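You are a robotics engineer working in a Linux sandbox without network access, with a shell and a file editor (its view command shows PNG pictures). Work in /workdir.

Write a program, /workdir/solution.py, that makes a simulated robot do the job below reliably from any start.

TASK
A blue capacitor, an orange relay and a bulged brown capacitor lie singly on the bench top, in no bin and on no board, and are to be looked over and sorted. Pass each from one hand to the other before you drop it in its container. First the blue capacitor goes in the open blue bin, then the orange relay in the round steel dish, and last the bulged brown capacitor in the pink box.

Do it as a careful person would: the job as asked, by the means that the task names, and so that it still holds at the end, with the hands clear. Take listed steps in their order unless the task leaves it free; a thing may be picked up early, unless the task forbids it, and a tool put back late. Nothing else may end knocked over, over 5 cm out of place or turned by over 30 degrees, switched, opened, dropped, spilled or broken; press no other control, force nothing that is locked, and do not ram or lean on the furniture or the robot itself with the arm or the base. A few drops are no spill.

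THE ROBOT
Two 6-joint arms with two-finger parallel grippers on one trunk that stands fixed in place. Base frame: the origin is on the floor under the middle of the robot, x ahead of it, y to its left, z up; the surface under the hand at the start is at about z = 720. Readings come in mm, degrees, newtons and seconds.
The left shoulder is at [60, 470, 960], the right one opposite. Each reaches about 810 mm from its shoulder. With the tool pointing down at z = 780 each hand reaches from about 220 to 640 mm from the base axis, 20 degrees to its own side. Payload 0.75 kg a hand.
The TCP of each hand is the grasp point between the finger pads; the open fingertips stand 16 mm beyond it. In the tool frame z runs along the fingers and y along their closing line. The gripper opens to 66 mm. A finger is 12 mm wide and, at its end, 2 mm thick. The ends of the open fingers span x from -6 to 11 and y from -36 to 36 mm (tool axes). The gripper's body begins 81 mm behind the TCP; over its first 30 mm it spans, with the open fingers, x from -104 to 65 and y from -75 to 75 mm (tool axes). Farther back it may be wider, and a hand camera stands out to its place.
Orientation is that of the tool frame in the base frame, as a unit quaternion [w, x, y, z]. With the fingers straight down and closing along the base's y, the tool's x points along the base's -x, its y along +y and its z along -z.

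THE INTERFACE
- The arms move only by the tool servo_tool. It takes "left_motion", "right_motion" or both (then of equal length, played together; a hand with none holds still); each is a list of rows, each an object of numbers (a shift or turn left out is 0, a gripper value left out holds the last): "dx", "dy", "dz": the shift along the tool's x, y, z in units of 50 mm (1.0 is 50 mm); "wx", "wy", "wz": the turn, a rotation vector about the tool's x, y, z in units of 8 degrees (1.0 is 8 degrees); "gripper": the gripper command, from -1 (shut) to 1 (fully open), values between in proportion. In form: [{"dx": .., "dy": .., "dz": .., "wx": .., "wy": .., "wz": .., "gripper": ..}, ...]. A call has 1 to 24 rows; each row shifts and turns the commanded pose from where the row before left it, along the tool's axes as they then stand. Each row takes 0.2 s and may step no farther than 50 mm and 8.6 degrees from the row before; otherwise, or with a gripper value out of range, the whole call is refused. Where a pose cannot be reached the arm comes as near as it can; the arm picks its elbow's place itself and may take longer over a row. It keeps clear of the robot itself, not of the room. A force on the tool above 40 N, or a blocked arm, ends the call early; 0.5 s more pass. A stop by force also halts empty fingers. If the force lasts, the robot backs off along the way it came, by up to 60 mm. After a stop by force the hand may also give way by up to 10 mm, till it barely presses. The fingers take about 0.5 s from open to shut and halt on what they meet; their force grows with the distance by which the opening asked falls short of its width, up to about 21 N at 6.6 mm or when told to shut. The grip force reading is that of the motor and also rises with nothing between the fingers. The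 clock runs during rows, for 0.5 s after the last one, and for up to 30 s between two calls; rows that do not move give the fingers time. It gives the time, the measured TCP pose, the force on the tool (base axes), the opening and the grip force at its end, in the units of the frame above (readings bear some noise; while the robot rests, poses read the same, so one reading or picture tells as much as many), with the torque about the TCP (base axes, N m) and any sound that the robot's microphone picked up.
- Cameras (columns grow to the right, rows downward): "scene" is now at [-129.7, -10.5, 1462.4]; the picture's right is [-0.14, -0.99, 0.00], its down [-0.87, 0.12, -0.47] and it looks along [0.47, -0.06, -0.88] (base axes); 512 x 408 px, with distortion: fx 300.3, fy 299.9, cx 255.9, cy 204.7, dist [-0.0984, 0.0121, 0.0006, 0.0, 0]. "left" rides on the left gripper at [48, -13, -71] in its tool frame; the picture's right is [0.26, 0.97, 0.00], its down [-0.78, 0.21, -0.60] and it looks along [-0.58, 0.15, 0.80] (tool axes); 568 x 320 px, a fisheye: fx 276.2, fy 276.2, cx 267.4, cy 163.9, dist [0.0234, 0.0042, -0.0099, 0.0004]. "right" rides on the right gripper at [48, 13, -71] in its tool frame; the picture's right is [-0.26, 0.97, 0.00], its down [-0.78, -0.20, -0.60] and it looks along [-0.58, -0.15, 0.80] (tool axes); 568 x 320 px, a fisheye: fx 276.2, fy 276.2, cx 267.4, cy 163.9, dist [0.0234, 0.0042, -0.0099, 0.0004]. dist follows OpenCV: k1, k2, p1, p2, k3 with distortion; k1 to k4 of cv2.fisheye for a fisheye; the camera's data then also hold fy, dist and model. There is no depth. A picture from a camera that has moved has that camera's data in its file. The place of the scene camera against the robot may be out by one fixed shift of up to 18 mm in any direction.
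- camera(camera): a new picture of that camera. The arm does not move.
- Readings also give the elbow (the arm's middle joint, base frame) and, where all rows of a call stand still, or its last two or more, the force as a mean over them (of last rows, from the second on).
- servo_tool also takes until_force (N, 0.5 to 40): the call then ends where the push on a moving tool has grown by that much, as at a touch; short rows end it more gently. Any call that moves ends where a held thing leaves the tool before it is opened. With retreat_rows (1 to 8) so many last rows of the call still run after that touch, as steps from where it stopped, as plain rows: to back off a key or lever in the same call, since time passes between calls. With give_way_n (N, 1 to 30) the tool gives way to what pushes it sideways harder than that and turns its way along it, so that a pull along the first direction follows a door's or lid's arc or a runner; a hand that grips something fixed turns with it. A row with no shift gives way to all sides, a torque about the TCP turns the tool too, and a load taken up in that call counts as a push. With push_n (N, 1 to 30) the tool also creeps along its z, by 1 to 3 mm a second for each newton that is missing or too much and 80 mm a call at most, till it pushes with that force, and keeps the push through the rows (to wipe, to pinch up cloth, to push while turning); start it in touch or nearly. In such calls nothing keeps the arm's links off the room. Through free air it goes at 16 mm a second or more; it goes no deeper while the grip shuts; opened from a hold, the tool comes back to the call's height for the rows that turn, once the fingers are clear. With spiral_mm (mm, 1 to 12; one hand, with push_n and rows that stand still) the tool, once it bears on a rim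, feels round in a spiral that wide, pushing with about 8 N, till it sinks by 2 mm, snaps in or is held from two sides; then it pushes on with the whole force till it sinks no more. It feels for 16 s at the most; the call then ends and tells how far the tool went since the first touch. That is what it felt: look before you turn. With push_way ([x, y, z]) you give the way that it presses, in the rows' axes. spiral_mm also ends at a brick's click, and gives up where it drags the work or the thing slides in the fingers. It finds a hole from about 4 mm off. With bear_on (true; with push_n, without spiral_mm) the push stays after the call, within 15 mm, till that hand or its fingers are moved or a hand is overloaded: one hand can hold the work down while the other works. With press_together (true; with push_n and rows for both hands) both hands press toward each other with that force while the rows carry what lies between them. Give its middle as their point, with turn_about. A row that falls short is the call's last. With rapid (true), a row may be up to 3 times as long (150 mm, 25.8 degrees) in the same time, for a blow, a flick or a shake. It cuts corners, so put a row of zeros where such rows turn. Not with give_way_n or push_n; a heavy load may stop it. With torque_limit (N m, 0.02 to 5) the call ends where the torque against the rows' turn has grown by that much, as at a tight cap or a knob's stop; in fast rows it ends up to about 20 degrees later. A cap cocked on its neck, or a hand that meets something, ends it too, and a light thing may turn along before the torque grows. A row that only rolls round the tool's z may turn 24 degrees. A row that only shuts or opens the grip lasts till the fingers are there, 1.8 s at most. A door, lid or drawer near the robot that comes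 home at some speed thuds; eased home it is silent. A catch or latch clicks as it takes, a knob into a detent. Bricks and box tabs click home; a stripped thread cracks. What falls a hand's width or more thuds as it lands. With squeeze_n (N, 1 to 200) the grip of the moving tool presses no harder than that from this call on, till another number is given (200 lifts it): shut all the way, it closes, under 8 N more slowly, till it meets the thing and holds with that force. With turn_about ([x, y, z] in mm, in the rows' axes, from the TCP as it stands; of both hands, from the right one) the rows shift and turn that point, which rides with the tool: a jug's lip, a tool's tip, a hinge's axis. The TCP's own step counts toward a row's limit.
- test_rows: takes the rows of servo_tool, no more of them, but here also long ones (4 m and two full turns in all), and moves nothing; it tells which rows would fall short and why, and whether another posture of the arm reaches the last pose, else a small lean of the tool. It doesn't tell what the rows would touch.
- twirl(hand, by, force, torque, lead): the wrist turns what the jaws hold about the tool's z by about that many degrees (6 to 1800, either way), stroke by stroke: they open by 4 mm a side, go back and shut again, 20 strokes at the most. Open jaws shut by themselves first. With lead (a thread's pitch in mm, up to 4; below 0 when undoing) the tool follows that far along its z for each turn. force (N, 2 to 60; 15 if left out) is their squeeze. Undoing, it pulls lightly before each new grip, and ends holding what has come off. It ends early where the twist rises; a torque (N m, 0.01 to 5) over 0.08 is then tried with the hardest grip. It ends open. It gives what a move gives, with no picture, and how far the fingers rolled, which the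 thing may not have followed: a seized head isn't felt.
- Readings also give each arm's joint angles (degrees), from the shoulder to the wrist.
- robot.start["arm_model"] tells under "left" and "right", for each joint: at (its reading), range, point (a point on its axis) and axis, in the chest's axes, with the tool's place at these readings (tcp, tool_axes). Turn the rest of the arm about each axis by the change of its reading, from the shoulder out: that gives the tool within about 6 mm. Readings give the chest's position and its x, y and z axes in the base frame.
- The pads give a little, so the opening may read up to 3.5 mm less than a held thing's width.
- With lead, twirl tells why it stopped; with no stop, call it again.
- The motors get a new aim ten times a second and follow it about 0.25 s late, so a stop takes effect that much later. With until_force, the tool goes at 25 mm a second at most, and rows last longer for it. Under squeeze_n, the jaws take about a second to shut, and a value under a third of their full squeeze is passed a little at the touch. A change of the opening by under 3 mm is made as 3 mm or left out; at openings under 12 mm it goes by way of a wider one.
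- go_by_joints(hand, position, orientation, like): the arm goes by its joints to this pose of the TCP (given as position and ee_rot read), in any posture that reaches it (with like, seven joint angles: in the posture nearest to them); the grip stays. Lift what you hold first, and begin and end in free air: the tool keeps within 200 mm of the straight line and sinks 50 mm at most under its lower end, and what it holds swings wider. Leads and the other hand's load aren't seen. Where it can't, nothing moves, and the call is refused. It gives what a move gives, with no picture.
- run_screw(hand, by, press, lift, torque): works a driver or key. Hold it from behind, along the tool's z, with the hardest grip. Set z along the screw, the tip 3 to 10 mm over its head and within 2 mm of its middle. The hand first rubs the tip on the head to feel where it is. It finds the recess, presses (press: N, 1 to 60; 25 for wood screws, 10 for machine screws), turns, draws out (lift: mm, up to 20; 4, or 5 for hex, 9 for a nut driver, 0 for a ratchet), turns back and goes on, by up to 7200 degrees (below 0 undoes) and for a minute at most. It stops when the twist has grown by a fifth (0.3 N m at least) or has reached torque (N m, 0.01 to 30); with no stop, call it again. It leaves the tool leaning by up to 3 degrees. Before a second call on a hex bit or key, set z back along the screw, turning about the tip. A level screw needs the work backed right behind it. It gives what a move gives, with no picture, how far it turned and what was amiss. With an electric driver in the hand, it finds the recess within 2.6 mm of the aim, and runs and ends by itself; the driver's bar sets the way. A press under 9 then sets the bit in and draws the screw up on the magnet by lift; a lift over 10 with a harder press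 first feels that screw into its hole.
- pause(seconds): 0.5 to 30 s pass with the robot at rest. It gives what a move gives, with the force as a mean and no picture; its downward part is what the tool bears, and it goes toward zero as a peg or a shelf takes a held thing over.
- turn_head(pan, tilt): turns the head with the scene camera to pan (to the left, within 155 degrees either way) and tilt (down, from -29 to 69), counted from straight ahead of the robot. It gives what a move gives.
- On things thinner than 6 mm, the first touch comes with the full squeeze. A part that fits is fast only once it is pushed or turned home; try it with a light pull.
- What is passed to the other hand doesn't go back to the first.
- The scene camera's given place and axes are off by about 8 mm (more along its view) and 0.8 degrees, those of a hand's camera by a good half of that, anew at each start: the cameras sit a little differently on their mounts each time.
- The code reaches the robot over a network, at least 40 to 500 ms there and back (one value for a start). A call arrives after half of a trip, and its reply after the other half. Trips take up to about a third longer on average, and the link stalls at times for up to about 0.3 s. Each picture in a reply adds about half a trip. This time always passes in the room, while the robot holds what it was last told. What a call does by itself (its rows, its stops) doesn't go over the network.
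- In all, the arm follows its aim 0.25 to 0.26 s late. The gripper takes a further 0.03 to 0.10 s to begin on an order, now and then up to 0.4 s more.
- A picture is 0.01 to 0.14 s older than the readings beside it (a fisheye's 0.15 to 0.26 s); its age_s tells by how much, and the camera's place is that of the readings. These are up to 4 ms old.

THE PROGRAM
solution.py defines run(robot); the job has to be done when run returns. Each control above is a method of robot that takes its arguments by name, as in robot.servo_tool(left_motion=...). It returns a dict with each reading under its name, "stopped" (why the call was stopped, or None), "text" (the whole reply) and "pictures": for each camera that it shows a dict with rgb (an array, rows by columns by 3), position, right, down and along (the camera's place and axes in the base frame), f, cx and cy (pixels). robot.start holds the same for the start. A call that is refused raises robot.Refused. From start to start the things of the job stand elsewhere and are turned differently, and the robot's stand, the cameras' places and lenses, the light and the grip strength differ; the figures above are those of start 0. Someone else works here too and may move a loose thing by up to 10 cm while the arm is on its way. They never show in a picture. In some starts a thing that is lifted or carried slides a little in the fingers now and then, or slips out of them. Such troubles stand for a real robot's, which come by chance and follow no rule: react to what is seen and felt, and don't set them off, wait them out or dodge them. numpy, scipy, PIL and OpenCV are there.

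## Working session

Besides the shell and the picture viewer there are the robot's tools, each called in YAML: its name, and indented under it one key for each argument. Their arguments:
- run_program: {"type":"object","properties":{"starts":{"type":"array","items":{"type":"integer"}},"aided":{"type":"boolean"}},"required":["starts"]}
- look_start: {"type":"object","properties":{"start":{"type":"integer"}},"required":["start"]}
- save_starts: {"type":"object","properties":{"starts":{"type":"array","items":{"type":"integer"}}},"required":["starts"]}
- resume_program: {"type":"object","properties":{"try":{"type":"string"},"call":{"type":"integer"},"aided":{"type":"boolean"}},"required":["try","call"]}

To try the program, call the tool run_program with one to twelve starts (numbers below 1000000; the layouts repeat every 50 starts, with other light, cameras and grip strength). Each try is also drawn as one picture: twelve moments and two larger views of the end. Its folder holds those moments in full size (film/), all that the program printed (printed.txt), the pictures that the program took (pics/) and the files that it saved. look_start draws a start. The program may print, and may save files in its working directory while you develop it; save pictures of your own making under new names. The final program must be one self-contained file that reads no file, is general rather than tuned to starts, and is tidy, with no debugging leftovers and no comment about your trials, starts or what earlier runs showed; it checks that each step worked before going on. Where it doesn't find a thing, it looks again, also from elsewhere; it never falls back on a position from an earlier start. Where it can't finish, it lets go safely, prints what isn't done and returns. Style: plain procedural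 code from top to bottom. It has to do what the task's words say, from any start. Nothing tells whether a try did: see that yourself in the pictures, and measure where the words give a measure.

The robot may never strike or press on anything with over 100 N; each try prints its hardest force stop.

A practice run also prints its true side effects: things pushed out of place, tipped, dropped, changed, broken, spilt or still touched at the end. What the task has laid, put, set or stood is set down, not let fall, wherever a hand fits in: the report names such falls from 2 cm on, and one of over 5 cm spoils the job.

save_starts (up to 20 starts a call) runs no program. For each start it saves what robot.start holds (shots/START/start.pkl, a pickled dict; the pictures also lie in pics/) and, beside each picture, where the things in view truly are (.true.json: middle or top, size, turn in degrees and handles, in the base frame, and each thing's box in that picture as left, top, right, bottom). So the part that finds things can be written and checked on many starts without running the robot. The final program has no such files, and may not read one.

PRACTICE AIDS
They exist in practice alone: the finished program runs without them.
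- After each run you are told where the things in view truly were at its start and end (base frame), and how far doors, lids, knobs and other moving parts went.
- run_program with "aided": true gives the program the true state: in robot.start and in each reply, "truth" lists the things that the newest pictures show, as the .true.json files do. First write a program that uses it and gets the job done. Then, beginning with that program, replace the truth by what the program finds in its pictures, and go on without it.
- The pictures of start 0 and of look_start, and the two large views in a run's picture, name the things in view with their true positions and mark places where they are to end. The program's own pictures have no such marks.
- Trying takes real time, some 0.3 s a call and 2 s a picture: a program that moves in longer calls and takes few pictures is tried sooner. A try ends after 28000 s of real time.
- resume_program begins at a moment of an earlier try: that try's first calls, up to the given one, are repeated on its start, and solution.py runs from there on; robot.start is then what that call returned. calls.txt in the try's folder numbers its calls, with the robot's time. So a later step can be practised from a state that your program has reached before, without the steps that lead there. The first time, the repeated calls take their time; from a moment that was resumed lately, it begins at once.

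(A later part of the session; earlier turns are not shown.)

```bash
cd /workdir && cp solution.py old/final_20of20.py && md5sum solution.py runs/033_start47/solution.py && cat src/z_debug.py && ls src tmp | head -80
cat > solution.py <<'E'
def run(robot):
    r = robot.start
    print({k: r[k] for k in ("t", "left_position", "left_opening", "left_grip_force", "left_wrist_force", "stopped")})
    print(r["text"][:900])
E
```

```text
00864f28a93ce9c4e3bea4f2e181b5eb  solution.py
00864f28a93ce9c4e3bea4f2e181b5eb  runs/033_start47/solution.py


# ---- practice only
import pickle, time, traceback, functools
np.set_printoptions(precision=1, suppress=True, linewidth=170)
LOG = []
STACK = []
FAILS = []
def _tap(robot):
    class Tap:
        start = robot.start
        Refused = robot.Refused
        def __getattr__(self, name):
            f = getattr(robot, name)
            def g(**k):
                if len(LOG) > 2500: raise RuntimeError('too many calls')
                try:
                    r = f(**k)
                except robot.Refused as e:
                    print('REFUSED', name, STACK, str(e)[:150]); raise
                LOG.append(dict(call=name, args=k, reply=r, reading=state.get('reading'), stack=list(STACK), mount=dict(state.get('mount', {})),
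                                mat=dict(state.get('mat', {})), parts={n: {k: v for k, v in p.items()} for n, p in state.get('parts', {}).items()},
                                containers=dict(state.get('containers', {})), held=state.get('held'), lifted=set(state.get('lifted', ()))))
                if name == 'camera' and r.get('truth') and state.get('held') and STACK[-1:] == ['put_in']:
                    h = state['held']['hand']; tip, axes = tool_pose(h)
                    t = min(r['truth'], key=lambda t: np.linalg.norm(np.array(t.get('centre', [0, 0, 0])) - tip))
                    print('HELD', t['name'][:6], axes.T @ (np.array(t['centre']) - tip), 'est', state['held']['place'], 'o', opening(h))
                if r.get('stopped'): print('STOP', ncalls(), STACK, r['stopped'][17:62])
                return r
            return g
    LOG.append(dict(call='start', reply=robot.start))
    return Tap()
def ncalls(): return sum(e['call'] not in ('note', 'start') for e in LOG)
def _wrap(name, loud):
    f = globals()[name]
    def g(*a, **k):
        STACK.append(name)
        try:
            r = f(*a, **k)
        finally:
            STACK.pop()
        LOG.append(dict(call='note', name=name, args=[x for x in a if not (isinstance(x, dict) and 'rgb' in x) and not callable(x)], result=r, stack=list(STACK)))
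        if loud and not r and (not FAILS or FAILS[-1] != ncalls()):
            FAILS.append(ncalls())
            if len(FAILS) < 9: print('F', name, [x[:6] for x in a if isinstance(x, str)], STACK[-1:], ncalls())
        return r
    globals()[name] = g
for _n in ('locate', 'search', 'hover', 'descend', 'pick', 'hand_over', 'reach_in', 'release', 'put_in', 'settle', 'move', 'find_held', 'lower'): _wrap(_n, True)
for _n in ('set_down', 'park', 'find_part', 'find_container', 'choose_grasp', 'choose_nudge', 'nudge', 'sort_part'): _wrap(_n, False)
_run = run
def run(robot):
    try:
        _run(_tap(robot))
    except Exception:
        print(traceback.format_exc()[-500:])
    finally:
        print('calls', ncalls(), 't', state['reading']['t'])
        pickle.dump(LOG, open('log.pkl', 'wb'))
src:
_all.py
a_base.py
b_camera.py
c_find.py
d_job.py
dbg.py
y_drop.py
y_nudge.py
z_debug.py

tmp:
a.png
a1.png
a2.png
a3.png
all.py
all2.py
all_before_burnt.py
all_before_gap.py
all_before_skew.py
all_burnt1.py
all_gap.py
at.py
b.png
b1.png
c.png
cases.pkl
ce.pkl
ce.py
cm.py
col.py
cover.py
cover_wall.py
cr.py
cr2.py
crop.py
cs.py
cv.py
cv2_.py
d.png
d1.py
e.py
e1.py
e2.py
e3.py
e4.py
e5.py
f1.py
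f2.py
f3.py
falses.py
fing.py
fing2.py
fm.py
g1.py
gain.py
gain2.py
gain3.py
geo.py
head.py
hv.py
k1.py
lay.py
lg.py
lv.py
m0.png
m12.png
m18.png
m6.png
mk.py
mont.py
newfinds.py
nf0.pkl
nf1.pkl
o1.txt
o2.txt
old_all.py
own.py
own2.py
```

resume_program:
  try: "033_start47"
  call: 86

```text
start 47: the program ran to its end; ended at 158 s after 0 calls; force stops 0; side effects: none; picture: runs/034_start47/film.png
truly, at the start (base frame, mm): blue capacitor middle [326.0, -160.0, 729.0], turned -90.0 degrees; blue parts bin middle [340.0, 134.0, 745.0], turned -35.0 degrees; orange relay middle [370.0, -106.0, 727.0], turned -60.0 degrees; steel dish middle [452.0, -84.0, 745.0], turned 0.0 degrees; bulged brown capacitor middle [306.0, -50.0, 729.0], turned -90.0 degrees; pink antistatic box middle [429.0, -299.0, 745.0], turned 62.0 degrees; parts scale tare button middle [554.0, 135.0, 739.0], slid to -0.0 (shut 0.0, open 2.0); board brush middle [560.0, 30.0, 736.0], turned 0.0 degrees; flux remover spray button middle [670.0, 35.0, 862.0], slid to -0.0 (shut 0.0, open 3.0); sponge middle [580.0, -310.0, 736.0]; flux remover can middle [670.0, 35.0, 785.0], turned -90.0 degrees; parts scale middle [640.0, 190.0, 729.0], turned -90.0 degrees; job card middle [590.0, -130.0, 720.0], turned -93.0 degrees
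truly, at the end (base frame, mm): blue capacitor middle [340.0, 140.0, 733.0], turned 131.0 degrees; blue parts bin middle [340.0, 134.0, 745.0], turned -35.0 degrees; orange relay middle [370.0, -106.0, 727.0], turned -51.0 degrees; steel dish middle [452.0, -84.0, 745.0], turned 0.0 degrees; bulged brown capacitor middle [306.0, -50.0, 729.0], turned -90.0 degrees; pink antistatic box middle [429.0, -299.0, 745.0], turned 62.0 degrees; job card middle [590.0, -130.0, 720.0], turned -93.0 degrees; board brush middle [560.0, 30.0, 736.0], turned 0.0 degrees; sponge middle [580.0, -310.0, 736.0]; parts scale tare button middle [554.0, 135.0, 739.0], slid to -0.0 (shut 0.0, open 2.0); blue ink pad middle [690.0, -185.0, 726.0], turned -90.0 degrees; flux remover can middle [670.0, 35.0, 785.0], turned -90.0 degrees; flux remover spray button middle [670.0, 35.0, 862.0], slid to -0.0 (shut 0.0, open 3.0); print button middle [750.0, -93.0, 784.0], slid to -0.0 (shut 0.0, open 3.0); label printer switch middle [750.0, -37.0, 789.0], turned to 0.0 degrees (shut 0.0, open 60.0); blue wiping cloth middle [482.0, -692.0, 801.0], its own corners [[360.0, -566.0, 801.0], [355.0, -805.0, 802.0], [597.0, -812.0, 801.0], [601.0, -573.0, 801.0]], 100% lying open
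truly, parts that move: parts scale tare button slides from 0 (shut) to 2 (open) mm: -0 at the start, -0 to -0 on the way, -0 at the end; flux remover spray button slides from 0 (shut) to 3 (open) mm: -0 at the start, -0 to -0 on the way, -0 at the end; green start button slides from 0 (shut) to 3 (open) mm: -0 at the start, -0 to -0 on the way, -0 at the end; print button slides from 0 (shut) to 3 (open) mm: -0 at the start, -0 to -0 on the way, -0 at the end; label printer switch turns from 0 (shut) to 60 (open) degrees: 0 at the start, 0 to 0 on the way, 0 at the end
{'t': 158.2, 'left_position': [366.5, -100.7, 739.8], 'left_opening': 48.0, 'left_grip_force': 0.0, 'left_wrist_force': [-1.0, 2.6, 0.5], 'stopped': None}
t: 158.2
left_position: [366.5, -100.7, 739.8]
left_ee_rot: [0.107, 0.877, -0.402, 0.24]
left_wrist_force: [-1.0, 2.6, 0.5]
left_mean force: [-2.1, 5.33, 0.51]
left_wrist_torque: [-0.12, 0.09, 0.04]
left_opening: 48.0
left_grip_force: 0.0
left_joint angles: [64.1, 59.6, 0.0, 60.1, -14.9, 31.6, -154.4]
left_elbow: [186.2, 210.1, 1060.0]
right_position: [302.7, -369.9, 954.9]
right_ee_rot: [0.007, 0.003, 1.0, 0.003]
right_wrist_force: [-1.9, -0.6, -0.6]
right_mean force: [-0.78, 0.26, -0.64]
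right_wrist_torque: [-0.04, -0.08, -0.04]
right_opening: 65.6
right_grip_force: 0.0
right_joint angles: [22.4, -14.9, 0.0, 126.5, 0.1, 67.5, 22.6]
right_elbow: [41.7, -477.0, 1265.0]
left joints allow a turn about the tool's z of: [20.0, -330.0]
chest position: [-0.2, 0.1, 960.0]
chest axes: [[1.0, 0.0, 0.0], [0.0, 1.0, 0.0], [0.0, 0.0, 1.0]]
head pan, tilt: [4.9, 50.0]
```

resume_program:
  try: "033_start47"
  call: 87

```text
start 47: the program ran to its end; ended at 161 s after 0 calls; force stops 0; side effects: none; picture: runs/035_start47/film.png
truly, at the start (base frame, mm): blue capacitor middle [326.0, -160.0, 729.0], turned -90.0 degrees; blue parts bin middle [340.0, 134.0, 745.0], turned -35.0 degrees; orange relay middle [370.0, -106.0, 727.0], turned -60.0 degrees; steel dish middle [452.0, -84.0, 745.0], turned 0.0 degrees; bulged brown capacitor middle [306.0, -50.0, 729.0], turned -90.0 degrees; pink antistatic box middle [429.0, -299.0, 745.0], turned 62.0 degrees; parts scale tare button middle [554.0, 135.0, 739.0], slid to -0.0 (shut 0.0, open 2.0); board brush middle [560.0, 30.0, 736.0], turned 0.0 degrees; flux remover spray button middle [670.0, 35.0, 862.0], slid to -0.0 (shut 0.0, open 3.0); sponge middle [580.0, -310.0, 736.0]; flux remover can middle [670.0, 35.0, 785.0], turned -90.0 degrees; parts scale middle [640.0, 190.0, 729.0], turned -90.0 degrees; job card middle [590.0, -130.0, 720.0], turned -93.0 degrees
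truly, at the end (base frame, mm): blue capacitor middle [340.0, 140.0, 733.0], turned 131.0 degrees; blue parts bin middle [340.0, 134.0, 745.0], turned -35.0 degrees; orange relay middle [370.0, -106.0, 727.0], turned -51.0 degrees; steel dish middle [452.0, -84.0, 745.0], turned 0.0 degrees; bulged brown capacitor middle [306.0, -50.0, 729.0], turned -90.0 degrees; pink antistatic box middle [429.0, -299.0, 745.0], turned 62.0 degrees; board brush middle [560.0, 30.0, 736.0], turned 0.0 degrees; job card middle [590.0, -130.0, 720.0], turned -93.0 degrees; flux remover can middle [670.0, 35.0, 785.0], turned -90.0 degrees; sponge middle [580.0, -310.0, 736.0]; blue wiping cloth middle [482.0, -692.0, 801.0], its own corners [[360.0, -566.0, 801.0], [355.0, -805.0, 802.0], [597.0, -812.0, 801.0], [601.0, -573.0, 801.0]], 100% lying open; blue ink pad middle [690.0, -185.0, 726.0], turned -90.0 degrees; parts scale middle [640.0, 190.0, 729.0], turned -90.0 degrees; label printer switch middle [750.0, -37.0, 789.0], turned to 0.0 degrees (shut 0.0, open 60.0)
truly, parts that move: parts scale tare button slides from 0 (shut) to 2 (open) mm: -0 at the start, -0 to -0 on the way, -0 at the end; flux remover spray button slides from 0 (shut) to 3 (open) mm: -0 at the start, -0 to -0 on the way, -0 at the end; label printer switch turns from 0 (shut) to 60 (open) degrees: 0 at the start, 0 to 0 on the way, 0 at the end
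{'t': 160.6, 'left_position': [328.7, -56.4, 833.3], 'left_opening': 48.0, 'left_grip_force': 0.1, 'left_wrist_force': [8.7, -18.1, -6.4], 'stopped': None}
t: 160.6
left_position: [328.7, -56.4, 833.3]
left_ee_rot: [0.102, 0.879, -0.402, 0.234]
left_wrist_force: [8.7, -18.1, -6.4]
left_wrist_torque: [-0.3, -0.01, -0.05]
left_opening: 48.0
left_grip_force: 0.1
left_joint angles: [65.9, 39.1, 0.0, 80.5, -16.2, 32.9, -151.8]
left_elbow: [156.3, 255.2, 1155.1]
right_position: [302.9, -369.7, 955.0]
right_ee_rot: [0.007, 0.003, 1.0, 0.003]
right_wrist_force: [-1.1, 0.7, -0.5]
right_wrist_torque: [-0.05, -0.09, -0.03]
right_opening: 65.6
right_grip_force: 0.1
right_joint angles: [22.4, -14.9, 0.0, 126.5, 0.1, 67.5, 22.6]
right_elbow: [42.1, -477.2, 1264.9]
left joints allow a turn about the tool's z of: [20.0, -320.0]
chest position: [-0.2, 0.1, 960.0]
chest axes: [[1.0, 0.0, 0.0], [0.0, 1.0, 0.0], [0.0, 0.0, 1.0]]
head pan, tilt: [4.9, 50.0]
```

resume_program:
  try: "033_start47"
  call: 100

```text
start 47: the program ran to its end; ended at 189 s after 0 calls; force stops 0; side effects: none; picture: runs/036_start47/film.png
truly, at the start (base frame, mm): blue capacitor middle [326.0, -160.0, 729.0], turned -90.0 degrees; blue parts bin middle [340.0, 134.0, 745.0], turned -35.0 degrees; orange relay middle [370.0, -106.0, 727.0], turned -60.0 degrees; steel dish middle [452.0, -84.0, 745.0], turned 0.0 degrees; bulged brown capacitor middle [306.0, -50.0, 729.0], turned -90.0 degrees; pink antistatic box middle [429.0, -299.0, 745.0], turned 62.0 degrees; parts scale tare button middle [554.0, 135.0, 739.0], slid to -0.0 (shut 0.0, open 2.0); board brush middle [560.0, 30.0, 736.0], turned 0.0 degrees; flux remover spray button middle [670.0, 35.0, 862.0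], slid to -0.0 (shut 0.0, open 3.0); sponge middle [580.0, -310.0, 736.0]; flux remover can middle [670.0, 35.0, 785.0], turned -90.0 degrees; parts scale middle [640.0, 190.0, 729.0], turned -90.0 degrees; job card middle [590.0, -130.0, 720.0], turned -93.0 degrees
truly, at the end (base frame, mm): blue capacitor middle [340.0, 140.0, 733.0], turned 131.0 degrees; blue parts bin middle [340.0, 134.0, 745.0], turned -35.0 degrees; orange relay middle [370.0, -107.0, 727.0], turned -51.0 degrees; steel dish middle [452.0, -84.0, 745.0], turned 0.0 degrees; bulged brown capacitor middle [306.0, -50.0, 729.0], turned -90.0 degrees; pink antistatic box middle [429.0, -299.0, 745.0], turned 62.0 degrees; job card middle [590.0, -130.0, 720.0], turned -93.0 degrees; board brush middle [560.0, 30.0, 736.0], turned 0.0 degrees; sponge middle [580.0, -310.0, 736.0]; blue ink pad middle [690.0, -185.0, 726.0], turned -90.0 degrees; flux remover can middle [670.0, 35.0, 785.0], turned -90.0 degrees; label printer switch middle [750.0, -37.0, 789.0], turned to 0.0 degrees (shut 0.0, open 60.0); blue wiping cloth middle [482.0, -692.0, 801.0], its own corners [[360.0, -566.0, 801.0], [355.0, -805.0, 802.0], [597.0, -812.0, 801.0], [601.0, -573.0, 801.0]], 100% lying open; parts scale middle [640.0, 190.0, 729.0], turned -90.0 degrees; rubber stamp middle [790.0, -175.0, 759.0], turned 0.0 degrees; label printer middle [790.0, -65.0, 762.0], turned -90.0 degrees
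truly, parts that move: parts scale tare button slides from 0 (shut) to 2 (open) mm: -0 at the start, -0 to -0 on the way, -0 at the end; flux remover spray button slides from 0 (shut) to 3 (open) mm: -0 at the start, -0 to -0 on the way, -0 at the end; label printer switch turns from 0 (shut) to 60 (open) degrees: 0 at the start, 0 to 0 on the way, 0 at the end
{'t': 189.3, 'left_position': [364.7, -101.7, 739.6], 'left_opening': 44.2, 'left_grip_force': 0.0, 'left_wrist_force': [-5.6, 9.9, 1.0], 'stopped': None}
t: 189.3
left_position: [364.7, -101.7, 739.6]
left_ee_rot: [0.111, 0.873, -0.414, 0.232]
left_wrist_force: [-5.6, 9.9, 1.0]
left_mean force: [-5.29, 10.37, 0.83]
left_wrist_torque: [-0.24, -0.11, -0.04]
left_opening: 44.2
left_grip_force: 0.0
left_joint angles: [63.9, 59.7, 0.0, 59.5, -12.1, 32.1, -158.2]
left_elbow: [187.2, 210.1, 1060.0]
right_position: [302.8, -370.0, 955.0]
right_ee_rot: [0.007, 0.003, 1.0, 0.003]
right_wrist_force: [-1.2, -0.7, -0.1]
right_mean force: [0.0, 0.24, -0.2]
right_wrist_torque: [-0.03, -0.03, -0.04]
right_opening: 65.6
right_grip_force: 0.0
right_joint angles: [22.3, -14.9, 0.0, 126.5, 0.1, 67.5, 22.5]
right_elbow: [41.7, -477.0, 1265.0]
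left joints allow a turn about the tool's z of: [10.0, -330.0]
chest position: [-0.2, 0.1, 960.0]
chest axes: [[1.0, 0.0, 0.0], [0.0, 1.0, 0.0], [0.0, 0.0, 1.0]]
head pan, tilt: [4.9, 50.0]
```

resume_program:
  try: "033_start47"
  call: 101

```text
start 47: the program ran to its end; ended at 192 s after 0 calls; force stops 0; side effects: none; picture: runs/037_start47/film.png
truly, at the start (base frame, mm): blue capacitor middle [326.0, -160.0, 729.0], turned -90.0 degrees; blue parts bin middle [340.0, 134.0, 745.0], turned -35.0 degrees; orange relay middle [370.0, -106.0, 727.0], turned -60.0 degrees; steel dish middle [452.0, -84.0, 745.0], turned 0.0 degrees; bulged brown capacitor middle [306.0, -50.0, 729.0], turned -90.0 degrees; pink antistatic box middle [429.0, -299.0, 745.0], turned 62.0 degrees; parts scale tare button middle [554.0, 135.0, 739.0], slid to -0.0 (shut 0.0, open 2.0); board brush middle [560.0, 30.0, 736.0], turned 0.0 degrees; flux remover spray button middle [670.0, 35.0, 862.0], slid to -0.0 (shut 0.0, open 3.0); sponge middle [580.0, -310.0, 736.0]; flux remover can middle [670.0, 35.0, 785.0], turned -90.0 degrees; parts scale middle [640.0, 190.0, 729.0], turned -90.0 degrees; job card middle [590.0, -130.0, 720.0], turned -93.0 degrees
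truly, at the end (base frame, mm): blue capacitor middle [340.0, 140.0, 733.0], turned 131.0 degrees; blue parts bin middle [340.0, 134.0, 745.0], turned -35.0 degrees; orange relay middle [370.0, -107.0, 727.0], turned -51.0 degrees; steel dish middle [452.0, -84.0, 745.0], turned 0.0 degrees; bulged brown capacitor middle [306.0, -50.0, 729.0], turned -90.0 degrees; pink antistatic box middle [429.0, -299.0, 745.0], turned 62.0 degrees; board brush middle [560.0, 30.0, 736.0], turned 0.0 degrees; job card middle [590.0, -130.0, 720.0], turned -93.0 degrees; flux remover can middle [670.0, 35.0, 785.0], turned -90.0 degrees; sponge middle [580.0, -310.0, 736.0]; blue ink pad middle [690.0, -185.0, 726.0], turned -90.0 degrees; blue wiping cloth middle [482.0, -692.0, 801.0], its own corners [[360.0, -566.0, 801.0], [355.0, -805.0, 802.0], [597.0, -812.0, 801.0], [601.0, -573.0, 801.0]], 100% lying open; parts scale middle [640.0, 190.0, 729.0], turned -90.0 degrees; label printer switch middle [750.0, -37.0, 789.0], turned to 0.0 degrees (shut 0.0, open 60.0)
truly, parts that move: parts scale tare button slides from 0 (shut) to 2 (open) mm: -0 at the start, -0 to -0 on the way, -0 at the end; flux remover spray button slides from 0 (shut) to 3 (open) mm: -0 at the start, -0 to -0 on the way, -0 at the end; label printer switch turns from 0 (shut) to 60 (open) degrees: 0 at the start, 0 to 0 on the way, 0 at the end
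{'t': 191.7, 'left_position': [330.7, -56.5, 833.5], 'left_opening': 44.2, 'left_grip_force': 0.1, 'left_wrist_force': [8.3, -18.1, -6.6], 'stopped': None}
t: 191.7
left_position: [330.7, -56.5, 833.5]
left_ee_rot: [0.105, 0.872, -0.419, 0.23]
left_wrist_force: [8.3, -18.1, -6.6]
left_wrist_torque: [-0.27, -0.17, -0.08]
left_opening: 44.2
left_grip_force: 0.1
left_joint angles: [65.2, 39.2, 0.0, 80.2, -13.5, 32.8, -156.6]
left_elbow: [159.3, 256.2, 1155.1]
right_position: [303.0, -369.8, 955.0]
right_ee_rot: [0.007, 0.003, 1.0, 0.003]
right_wrist_force: [-0.5, 0.6, -0.2]
right_wrist_torque: [-0.04, -0.04, -0.03]
right_opening: 65.6
right_grip_force: 0.1
right_joint angles: [22.3, -14.9, 0.0, 126.5, 0.1, 67.5, 22.5]
right_elbow: [42.1, -477.2, 1264.9]
left joints allow a turn about the tool's z of: [20.0, -330.0]
chest position: [-0.2, 0.1, 960.0]
chest axes: [[1.0, 0.0, 0.0], [0.0, 1.0, 0.0], [0.0, 0.0, 1.0]]
head pan, tilt: [4.9, 50.0]
```

```bash
cd /workdir && cp old/final_20of20.py solution.py && md5sum solution.py && ls -dt runs/* | head -5
```

```text
00864f28a93ce9c4e3bea4f2e181b5eb  solution.py
runs/037_start47
runs/036_start47
runs/035_start47
runs/034_start47
runs/033_start47
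```

```bash
cd /workdir && cat > solution.py <<'E'
def run(robot):
    r = robot.start
    print({k: r[k] for k in ("t", "left_position", "left_opening", "left_grip_force", "left_wrist_force", "stopped")})
E
```

```text
(no output)
```

resume_program:
  try: "033_start47"
  call: 85

```text
start 47: the program ran to its end; ended at 157 s after 0 calls; force stops 0; side effects: relay is still touched; picture: runs/038_start47/film.png
truly, at the start (base frame, mm): blue capacitor middle [326.0, -160.0, 729.0], turned -90.0 degrees; blue parts bin middle [340.0, 134.0, 745.0], turned -35.0 degrees; orange relay middle [370.0, -106.0, 727.0], turned -60.0 degrees; steel dish middle [452.0, -84.0, 745.0], turned 0.0 degrees; bulged brown capacitor middle [306.0, -50.0, 729.0], turned -90.0 degrees; pink antistatic box middle [429.0, -299.0, 745.0], turned 62.0 degrees; parts scale tare button middle [554.0, 135.0, 739.0], slid to -0.0 (shut 0.0, open 2.0); board brush middle [560.0, 30.0, 736.0], turned 0.0 degrees; flux remover spray button middle [670.0, 35.0, 862.0], slid to -0.0 (shut 0.0, open 3.0); sponge middle [580.0, -310.0, 736.0]; flux remover can middle [670.0, 35.0, 785.0], turned -90.0 degrees; parts scale middle [640.0, 190.0, 729.0], turned -90.0 degrees; job card middle [590.0, -130.0, 720.0], turned -93.0 degrees
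truly, at the end (base frame, mm): blue capacitor middle [340.0, 140.0, 733.0], turned 131.0 degrees; blue parts bin middle [340.0, 134.0, 745.0], turned -35.0 degrees; orange relay middle [371.0, -106.0, 728.0], turned -51.0 degrees; steel dish middle [452.0, -84.0, 745.0], turned 0.0 degrees; bulged brown capacitor middle [306.0, -50.0, 729.0], turned -90.0 degrees; pink antistatic box middle [429.0, -299.0, 745.0], turned 62.0 degrees; job card middle [590.0, -130.0, 720.0], turned -93.0 degrees; board brush middle [560.0, 30.0, 736.0], turned 0.0 degrees; sponge middle [580.0, -310.0, 736.0]; parts scale tare button middle [554.0, 135.0, 739.0], slid to -0.0 (shut 0.0, open 2.0); blue ink pad middle [690.0, -185.0, 726.0], turned -90.0 degrees; flux remover can middle [670.0, 35.0, 785.0], turned -90.0 degrees; flux remover spray button middle [670.0, 35.0, 862.0], slid to -0.0 (shut 0.0, open 3.0); print button middle [750.0, -93.0, 784.0], slid to -0.0 (shut 0.0, open 3.0); label printer switch middle [750.0, -37.0, 789.0], turned to 0.0 degrees (shut 0.0, open 60.0); blue wiping cloth middle [482.0, -692.0, 801.0], its own corners [[360.0, -566.0, 801.0], [355.0, -805.0, 802.0], [597.0, -812.0, 801.0], [601.0, -573.0, 801.0]], 100% lying open
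truly, parts that move: parts scale tare button slides from 0 (shut) to 2 (open) mm: -0 at the start, -0 to -0 on the way, -0 at the end; flux remover spray button slides from 0 (shut) to 3 (open) mm: -0 at the start, -0 to -0 on the way, -0 at the end; green start button slides from 0 (shut) to 3 (open) mm: -0 at the start, -0 to -0 on the way, -0 at the end; print button slides from 0 (shut) to 3 (open) mm: -0 at the start, -0 to -0 on the way, -0 at the end; label printer switch turns from 0 (shut) to 60 (open) degrees: 0 at the start, 0 to 0 on the way, 0 at the end
{'t': 156.5, 'left_position': [365.8, -101.1, 739.7], 'left_opening': 23.0, 'left_grip_force': 25.2, 'left_wrist_force': [-7.5, 14.2, 5.4], 'stopped': None}
```

resume_program:
  try: "033_start47"
  call: 99

```text
start 47: the program ran to its end; ended at 187 s after 0 calls; force stops 0; side effects: relay is still touched; picture: runs/039_start47/film.png
truly, at the start (base frame, mm): blue capacitor middle [326.0, -160.0, 729.0], turned -90.0 degrees; blue parts bin middle [340.0, 134.0, 745.0], turned -35.0 degrees; orange relay middle [370.0, -106.0, 727.0], turned -60.0 degrees; steel dish middle [452.0, -84.0, 745.0], turned 0.0 degrees; bulged brown capacitor middle [306.0, -50.0, 729.0], turned -90.0 degrees; pink antistatic box middle [429.0, -299.0, 745.0], turned 62.0 degrees; parts scale tare button middle [554.0, 135.0, 739.0], slid to -0.0 (shut 0.0, open 2.0); board brush middle [560.0, 30.0, 736.0], turned 0.0 degrees; flux remover spray button middle [670.0, 35.0, 862.0], slid to -0.0 (shut 0.0, open 3.0); sponge middle [580.0, -310.0, 736.0]; flux remover can middle [670.0, 35.0, 785.0], turned -90.0 degrees; parts scale middle [640.0, 190.0, 729.0], turned -90.0 degrees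; job card middle [590.0, -130.0, 720.0], turned -93.0 degrees
truly, at the end (base frame, mm): blue capacitor middle [340.0, 140.0, 733.0], turned 131.0 degrees; blue parts bin middle [340.0, 134.0, 745.0], turned -35.0 degrees; orange relay middle [370.0, -107.0, 728.0], turned -51.0 degrees; steel dish middle [452.0, -84.0, 745.0], turned 0.0 degrees; bulged brown capacitor middle [306.0, -50.0, 729.0], turned -90.0 degrees; pink antistatic box middle [429.0, -299.0, 745.0], turned 62.0 degrees; job card middle [590.0, -130.0, 720.0], turned -93.0 degrees; board brush middle [560.0, 30.0, 736.0], turned 0.0 degrees; sponge middle [580.0, -310.0, 736.0]; blue ink pad middle [690.0, -185.0, 726.0], turned -90.0 degrees; flux remover can middle [670.0, 35.0, 785.0], turned -90.0 degrees; label printer switch middle [750.0, -37.0, 789.0], turned to 0.0 degrees (shut 0.0, open 60.0); blue wiping cloth middle [482.0, -692.0, 801.0], its own corners [[360.0, -566.0, 801.0], [355.0, -805.0, 802.0], [597.0, -812.0, 801.0], [601.0, -573.0, 801.0]], 100% lying open; parts scale middle [640.0, 190.0, 729.0], turned -90.0 degrees; rubber stamp middle [790.0, -175.0, 759.0], turned 0.0 degrees; label printer middle [790.0, -65.0, 762.0], turned -90.0 degrees
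truly, parts that move: parts scale tare button slides from 0 (shut) to 2 (open) mm: -0 at the start, -0 to -0 on the way, -0 at the end; flux remover spray button slides from 0 (shut) to 3 (open) mm: -0 at the start, -0 to -0 on the way, -0 at the end; label printer switch turns from 0 (shut) to 60 (open) degrees: 0 at the start, 0 to 0 on the way, 0 at the end
{'t': 187.2, 'left_position': [365.2, -102.2, 739.8], 'left_opening': 23.0, 'left_grip_force': 25.2, 'left_wrist_force': [-10.1, 18.4, 5.8], 'stopped': None}
```

resume_program:
  try: "033_start47"
  call: 115

```text
start 47: the program ran to its end; ended at 221 s after 0 calls; force stops 0; side effects: relay is still touched; picture: runs/040_start47/film.png
truly, at the start (base frame, mm): blue capacitor middle [326.0, -160.0, 729.0], turned -90.0 degrees; blue parts bin middle [340.0, 134.0, 745.0], turned -35.0 degrees; orange relay middle [370.0, -106.0, 727.0], turned -60.0 degrees; steel dish middle [452.0, -84.0, 745.0], turned 0.0 degrees; bulged brown capacitor middle [306.0, -50.0, 729.0], turned -90.0 degrees; pink antistatic box middle [429.0, -299.0, 745.0], turned 62.0 degrees; parts scale tare button middle [554.0, 135.0, 739.0], slid to -0.0 (shut 0.0, open 2.0); board brush middle [560.0, 30.0, 736.0], turned 0.0 degrees; flux remover spray button middle [670.0, 35.0, 862.0], slid to -0.0 (shut 0.0, open 3.0); sponge middle [580.0, -310.0, 736.0]; flux remover can middle [670.0, 35.0, 785.0], turned -90.0 degrees; parts scale middle [640.0, 190.0, 729.0], turned -90.0 degrees; job card middle [590.0, -130.0, 720.0], turned -93.0 degrees
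truly, at the end (base frame, mm): blue capacitor middle [340.0, 140.0, 733.0], turned 131.0 degrees; blue parts bin middle [340.0, 134.0, 745.0], turned -35.0 degrees; orange relay middle [329.0, -62.0, 822.0], turned -51.0 degrees; steel dish middle [452.0, -84.0, 745.0], turned 0.0 degrees; bulged brown capacitor middle [306.0, -50.0, 729.0], turned -90.0 degrees; pink antistatic box middle [429.0, -299.0, 745.0], turned 62.0 degrees; board brush middle [560.0, 30.0, 736.0], turned 0.0 degrees; job card middle [590.0, -130.0, 720.0], turned -93.0 degrees; sponge middle [580.0, -310.0, 736.0]; flux remover can middle [670.0, 35.0, 785.0], turned -90.0 degrees; blue wiping cloth middle [482.0, -692.0, 801.0], its own corners [[360.0, -566.0, 801.0], [355.0, -805.0, 802.0], [597.0, -812.0, 801.0], [601.0, -573.0, 801.0]], 100% lying open; blue ink pad middle [690.0, -185.0, 726.0], turned -90.0 degrees; parts scale middle [640.0, 190.0, 729.0], turned -90.0 degrees; label printer switch middle [750.0, -37.0, 789.0], turned to 0.0 degrees (shut 0.0, open 60.0)
truly, parts that move: parts scale tare button slides from 0 (shut) to 2 (open) mm: -0 at the start, -0 to -0 on the way, -0 at the end; flux remover spray button slides from 0 (shut) to 3 (open) mm: -0 at the start, -0 to -0 on the way, -0 at the end; label printer switch turns from 0 (shut) to 60 (open) degrees: 0 at the start, 0 to 0 on the way, 0 at the end
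{'t': 220.6, 'left_position': [322.0, -54.8, 832.5], 'left_opening': 23.0, 'left_grip_force': 25.5, 'left_wrist_force': [7.5, -18.4, -6.3], 'stopped': None}
```

```bash
cd /workdir && cp old/final_20of20.py solution.py && md5sum solution.py
```

```text
00864f28a93ce9c4e3bea4f2e181b5eb  solution.py
```

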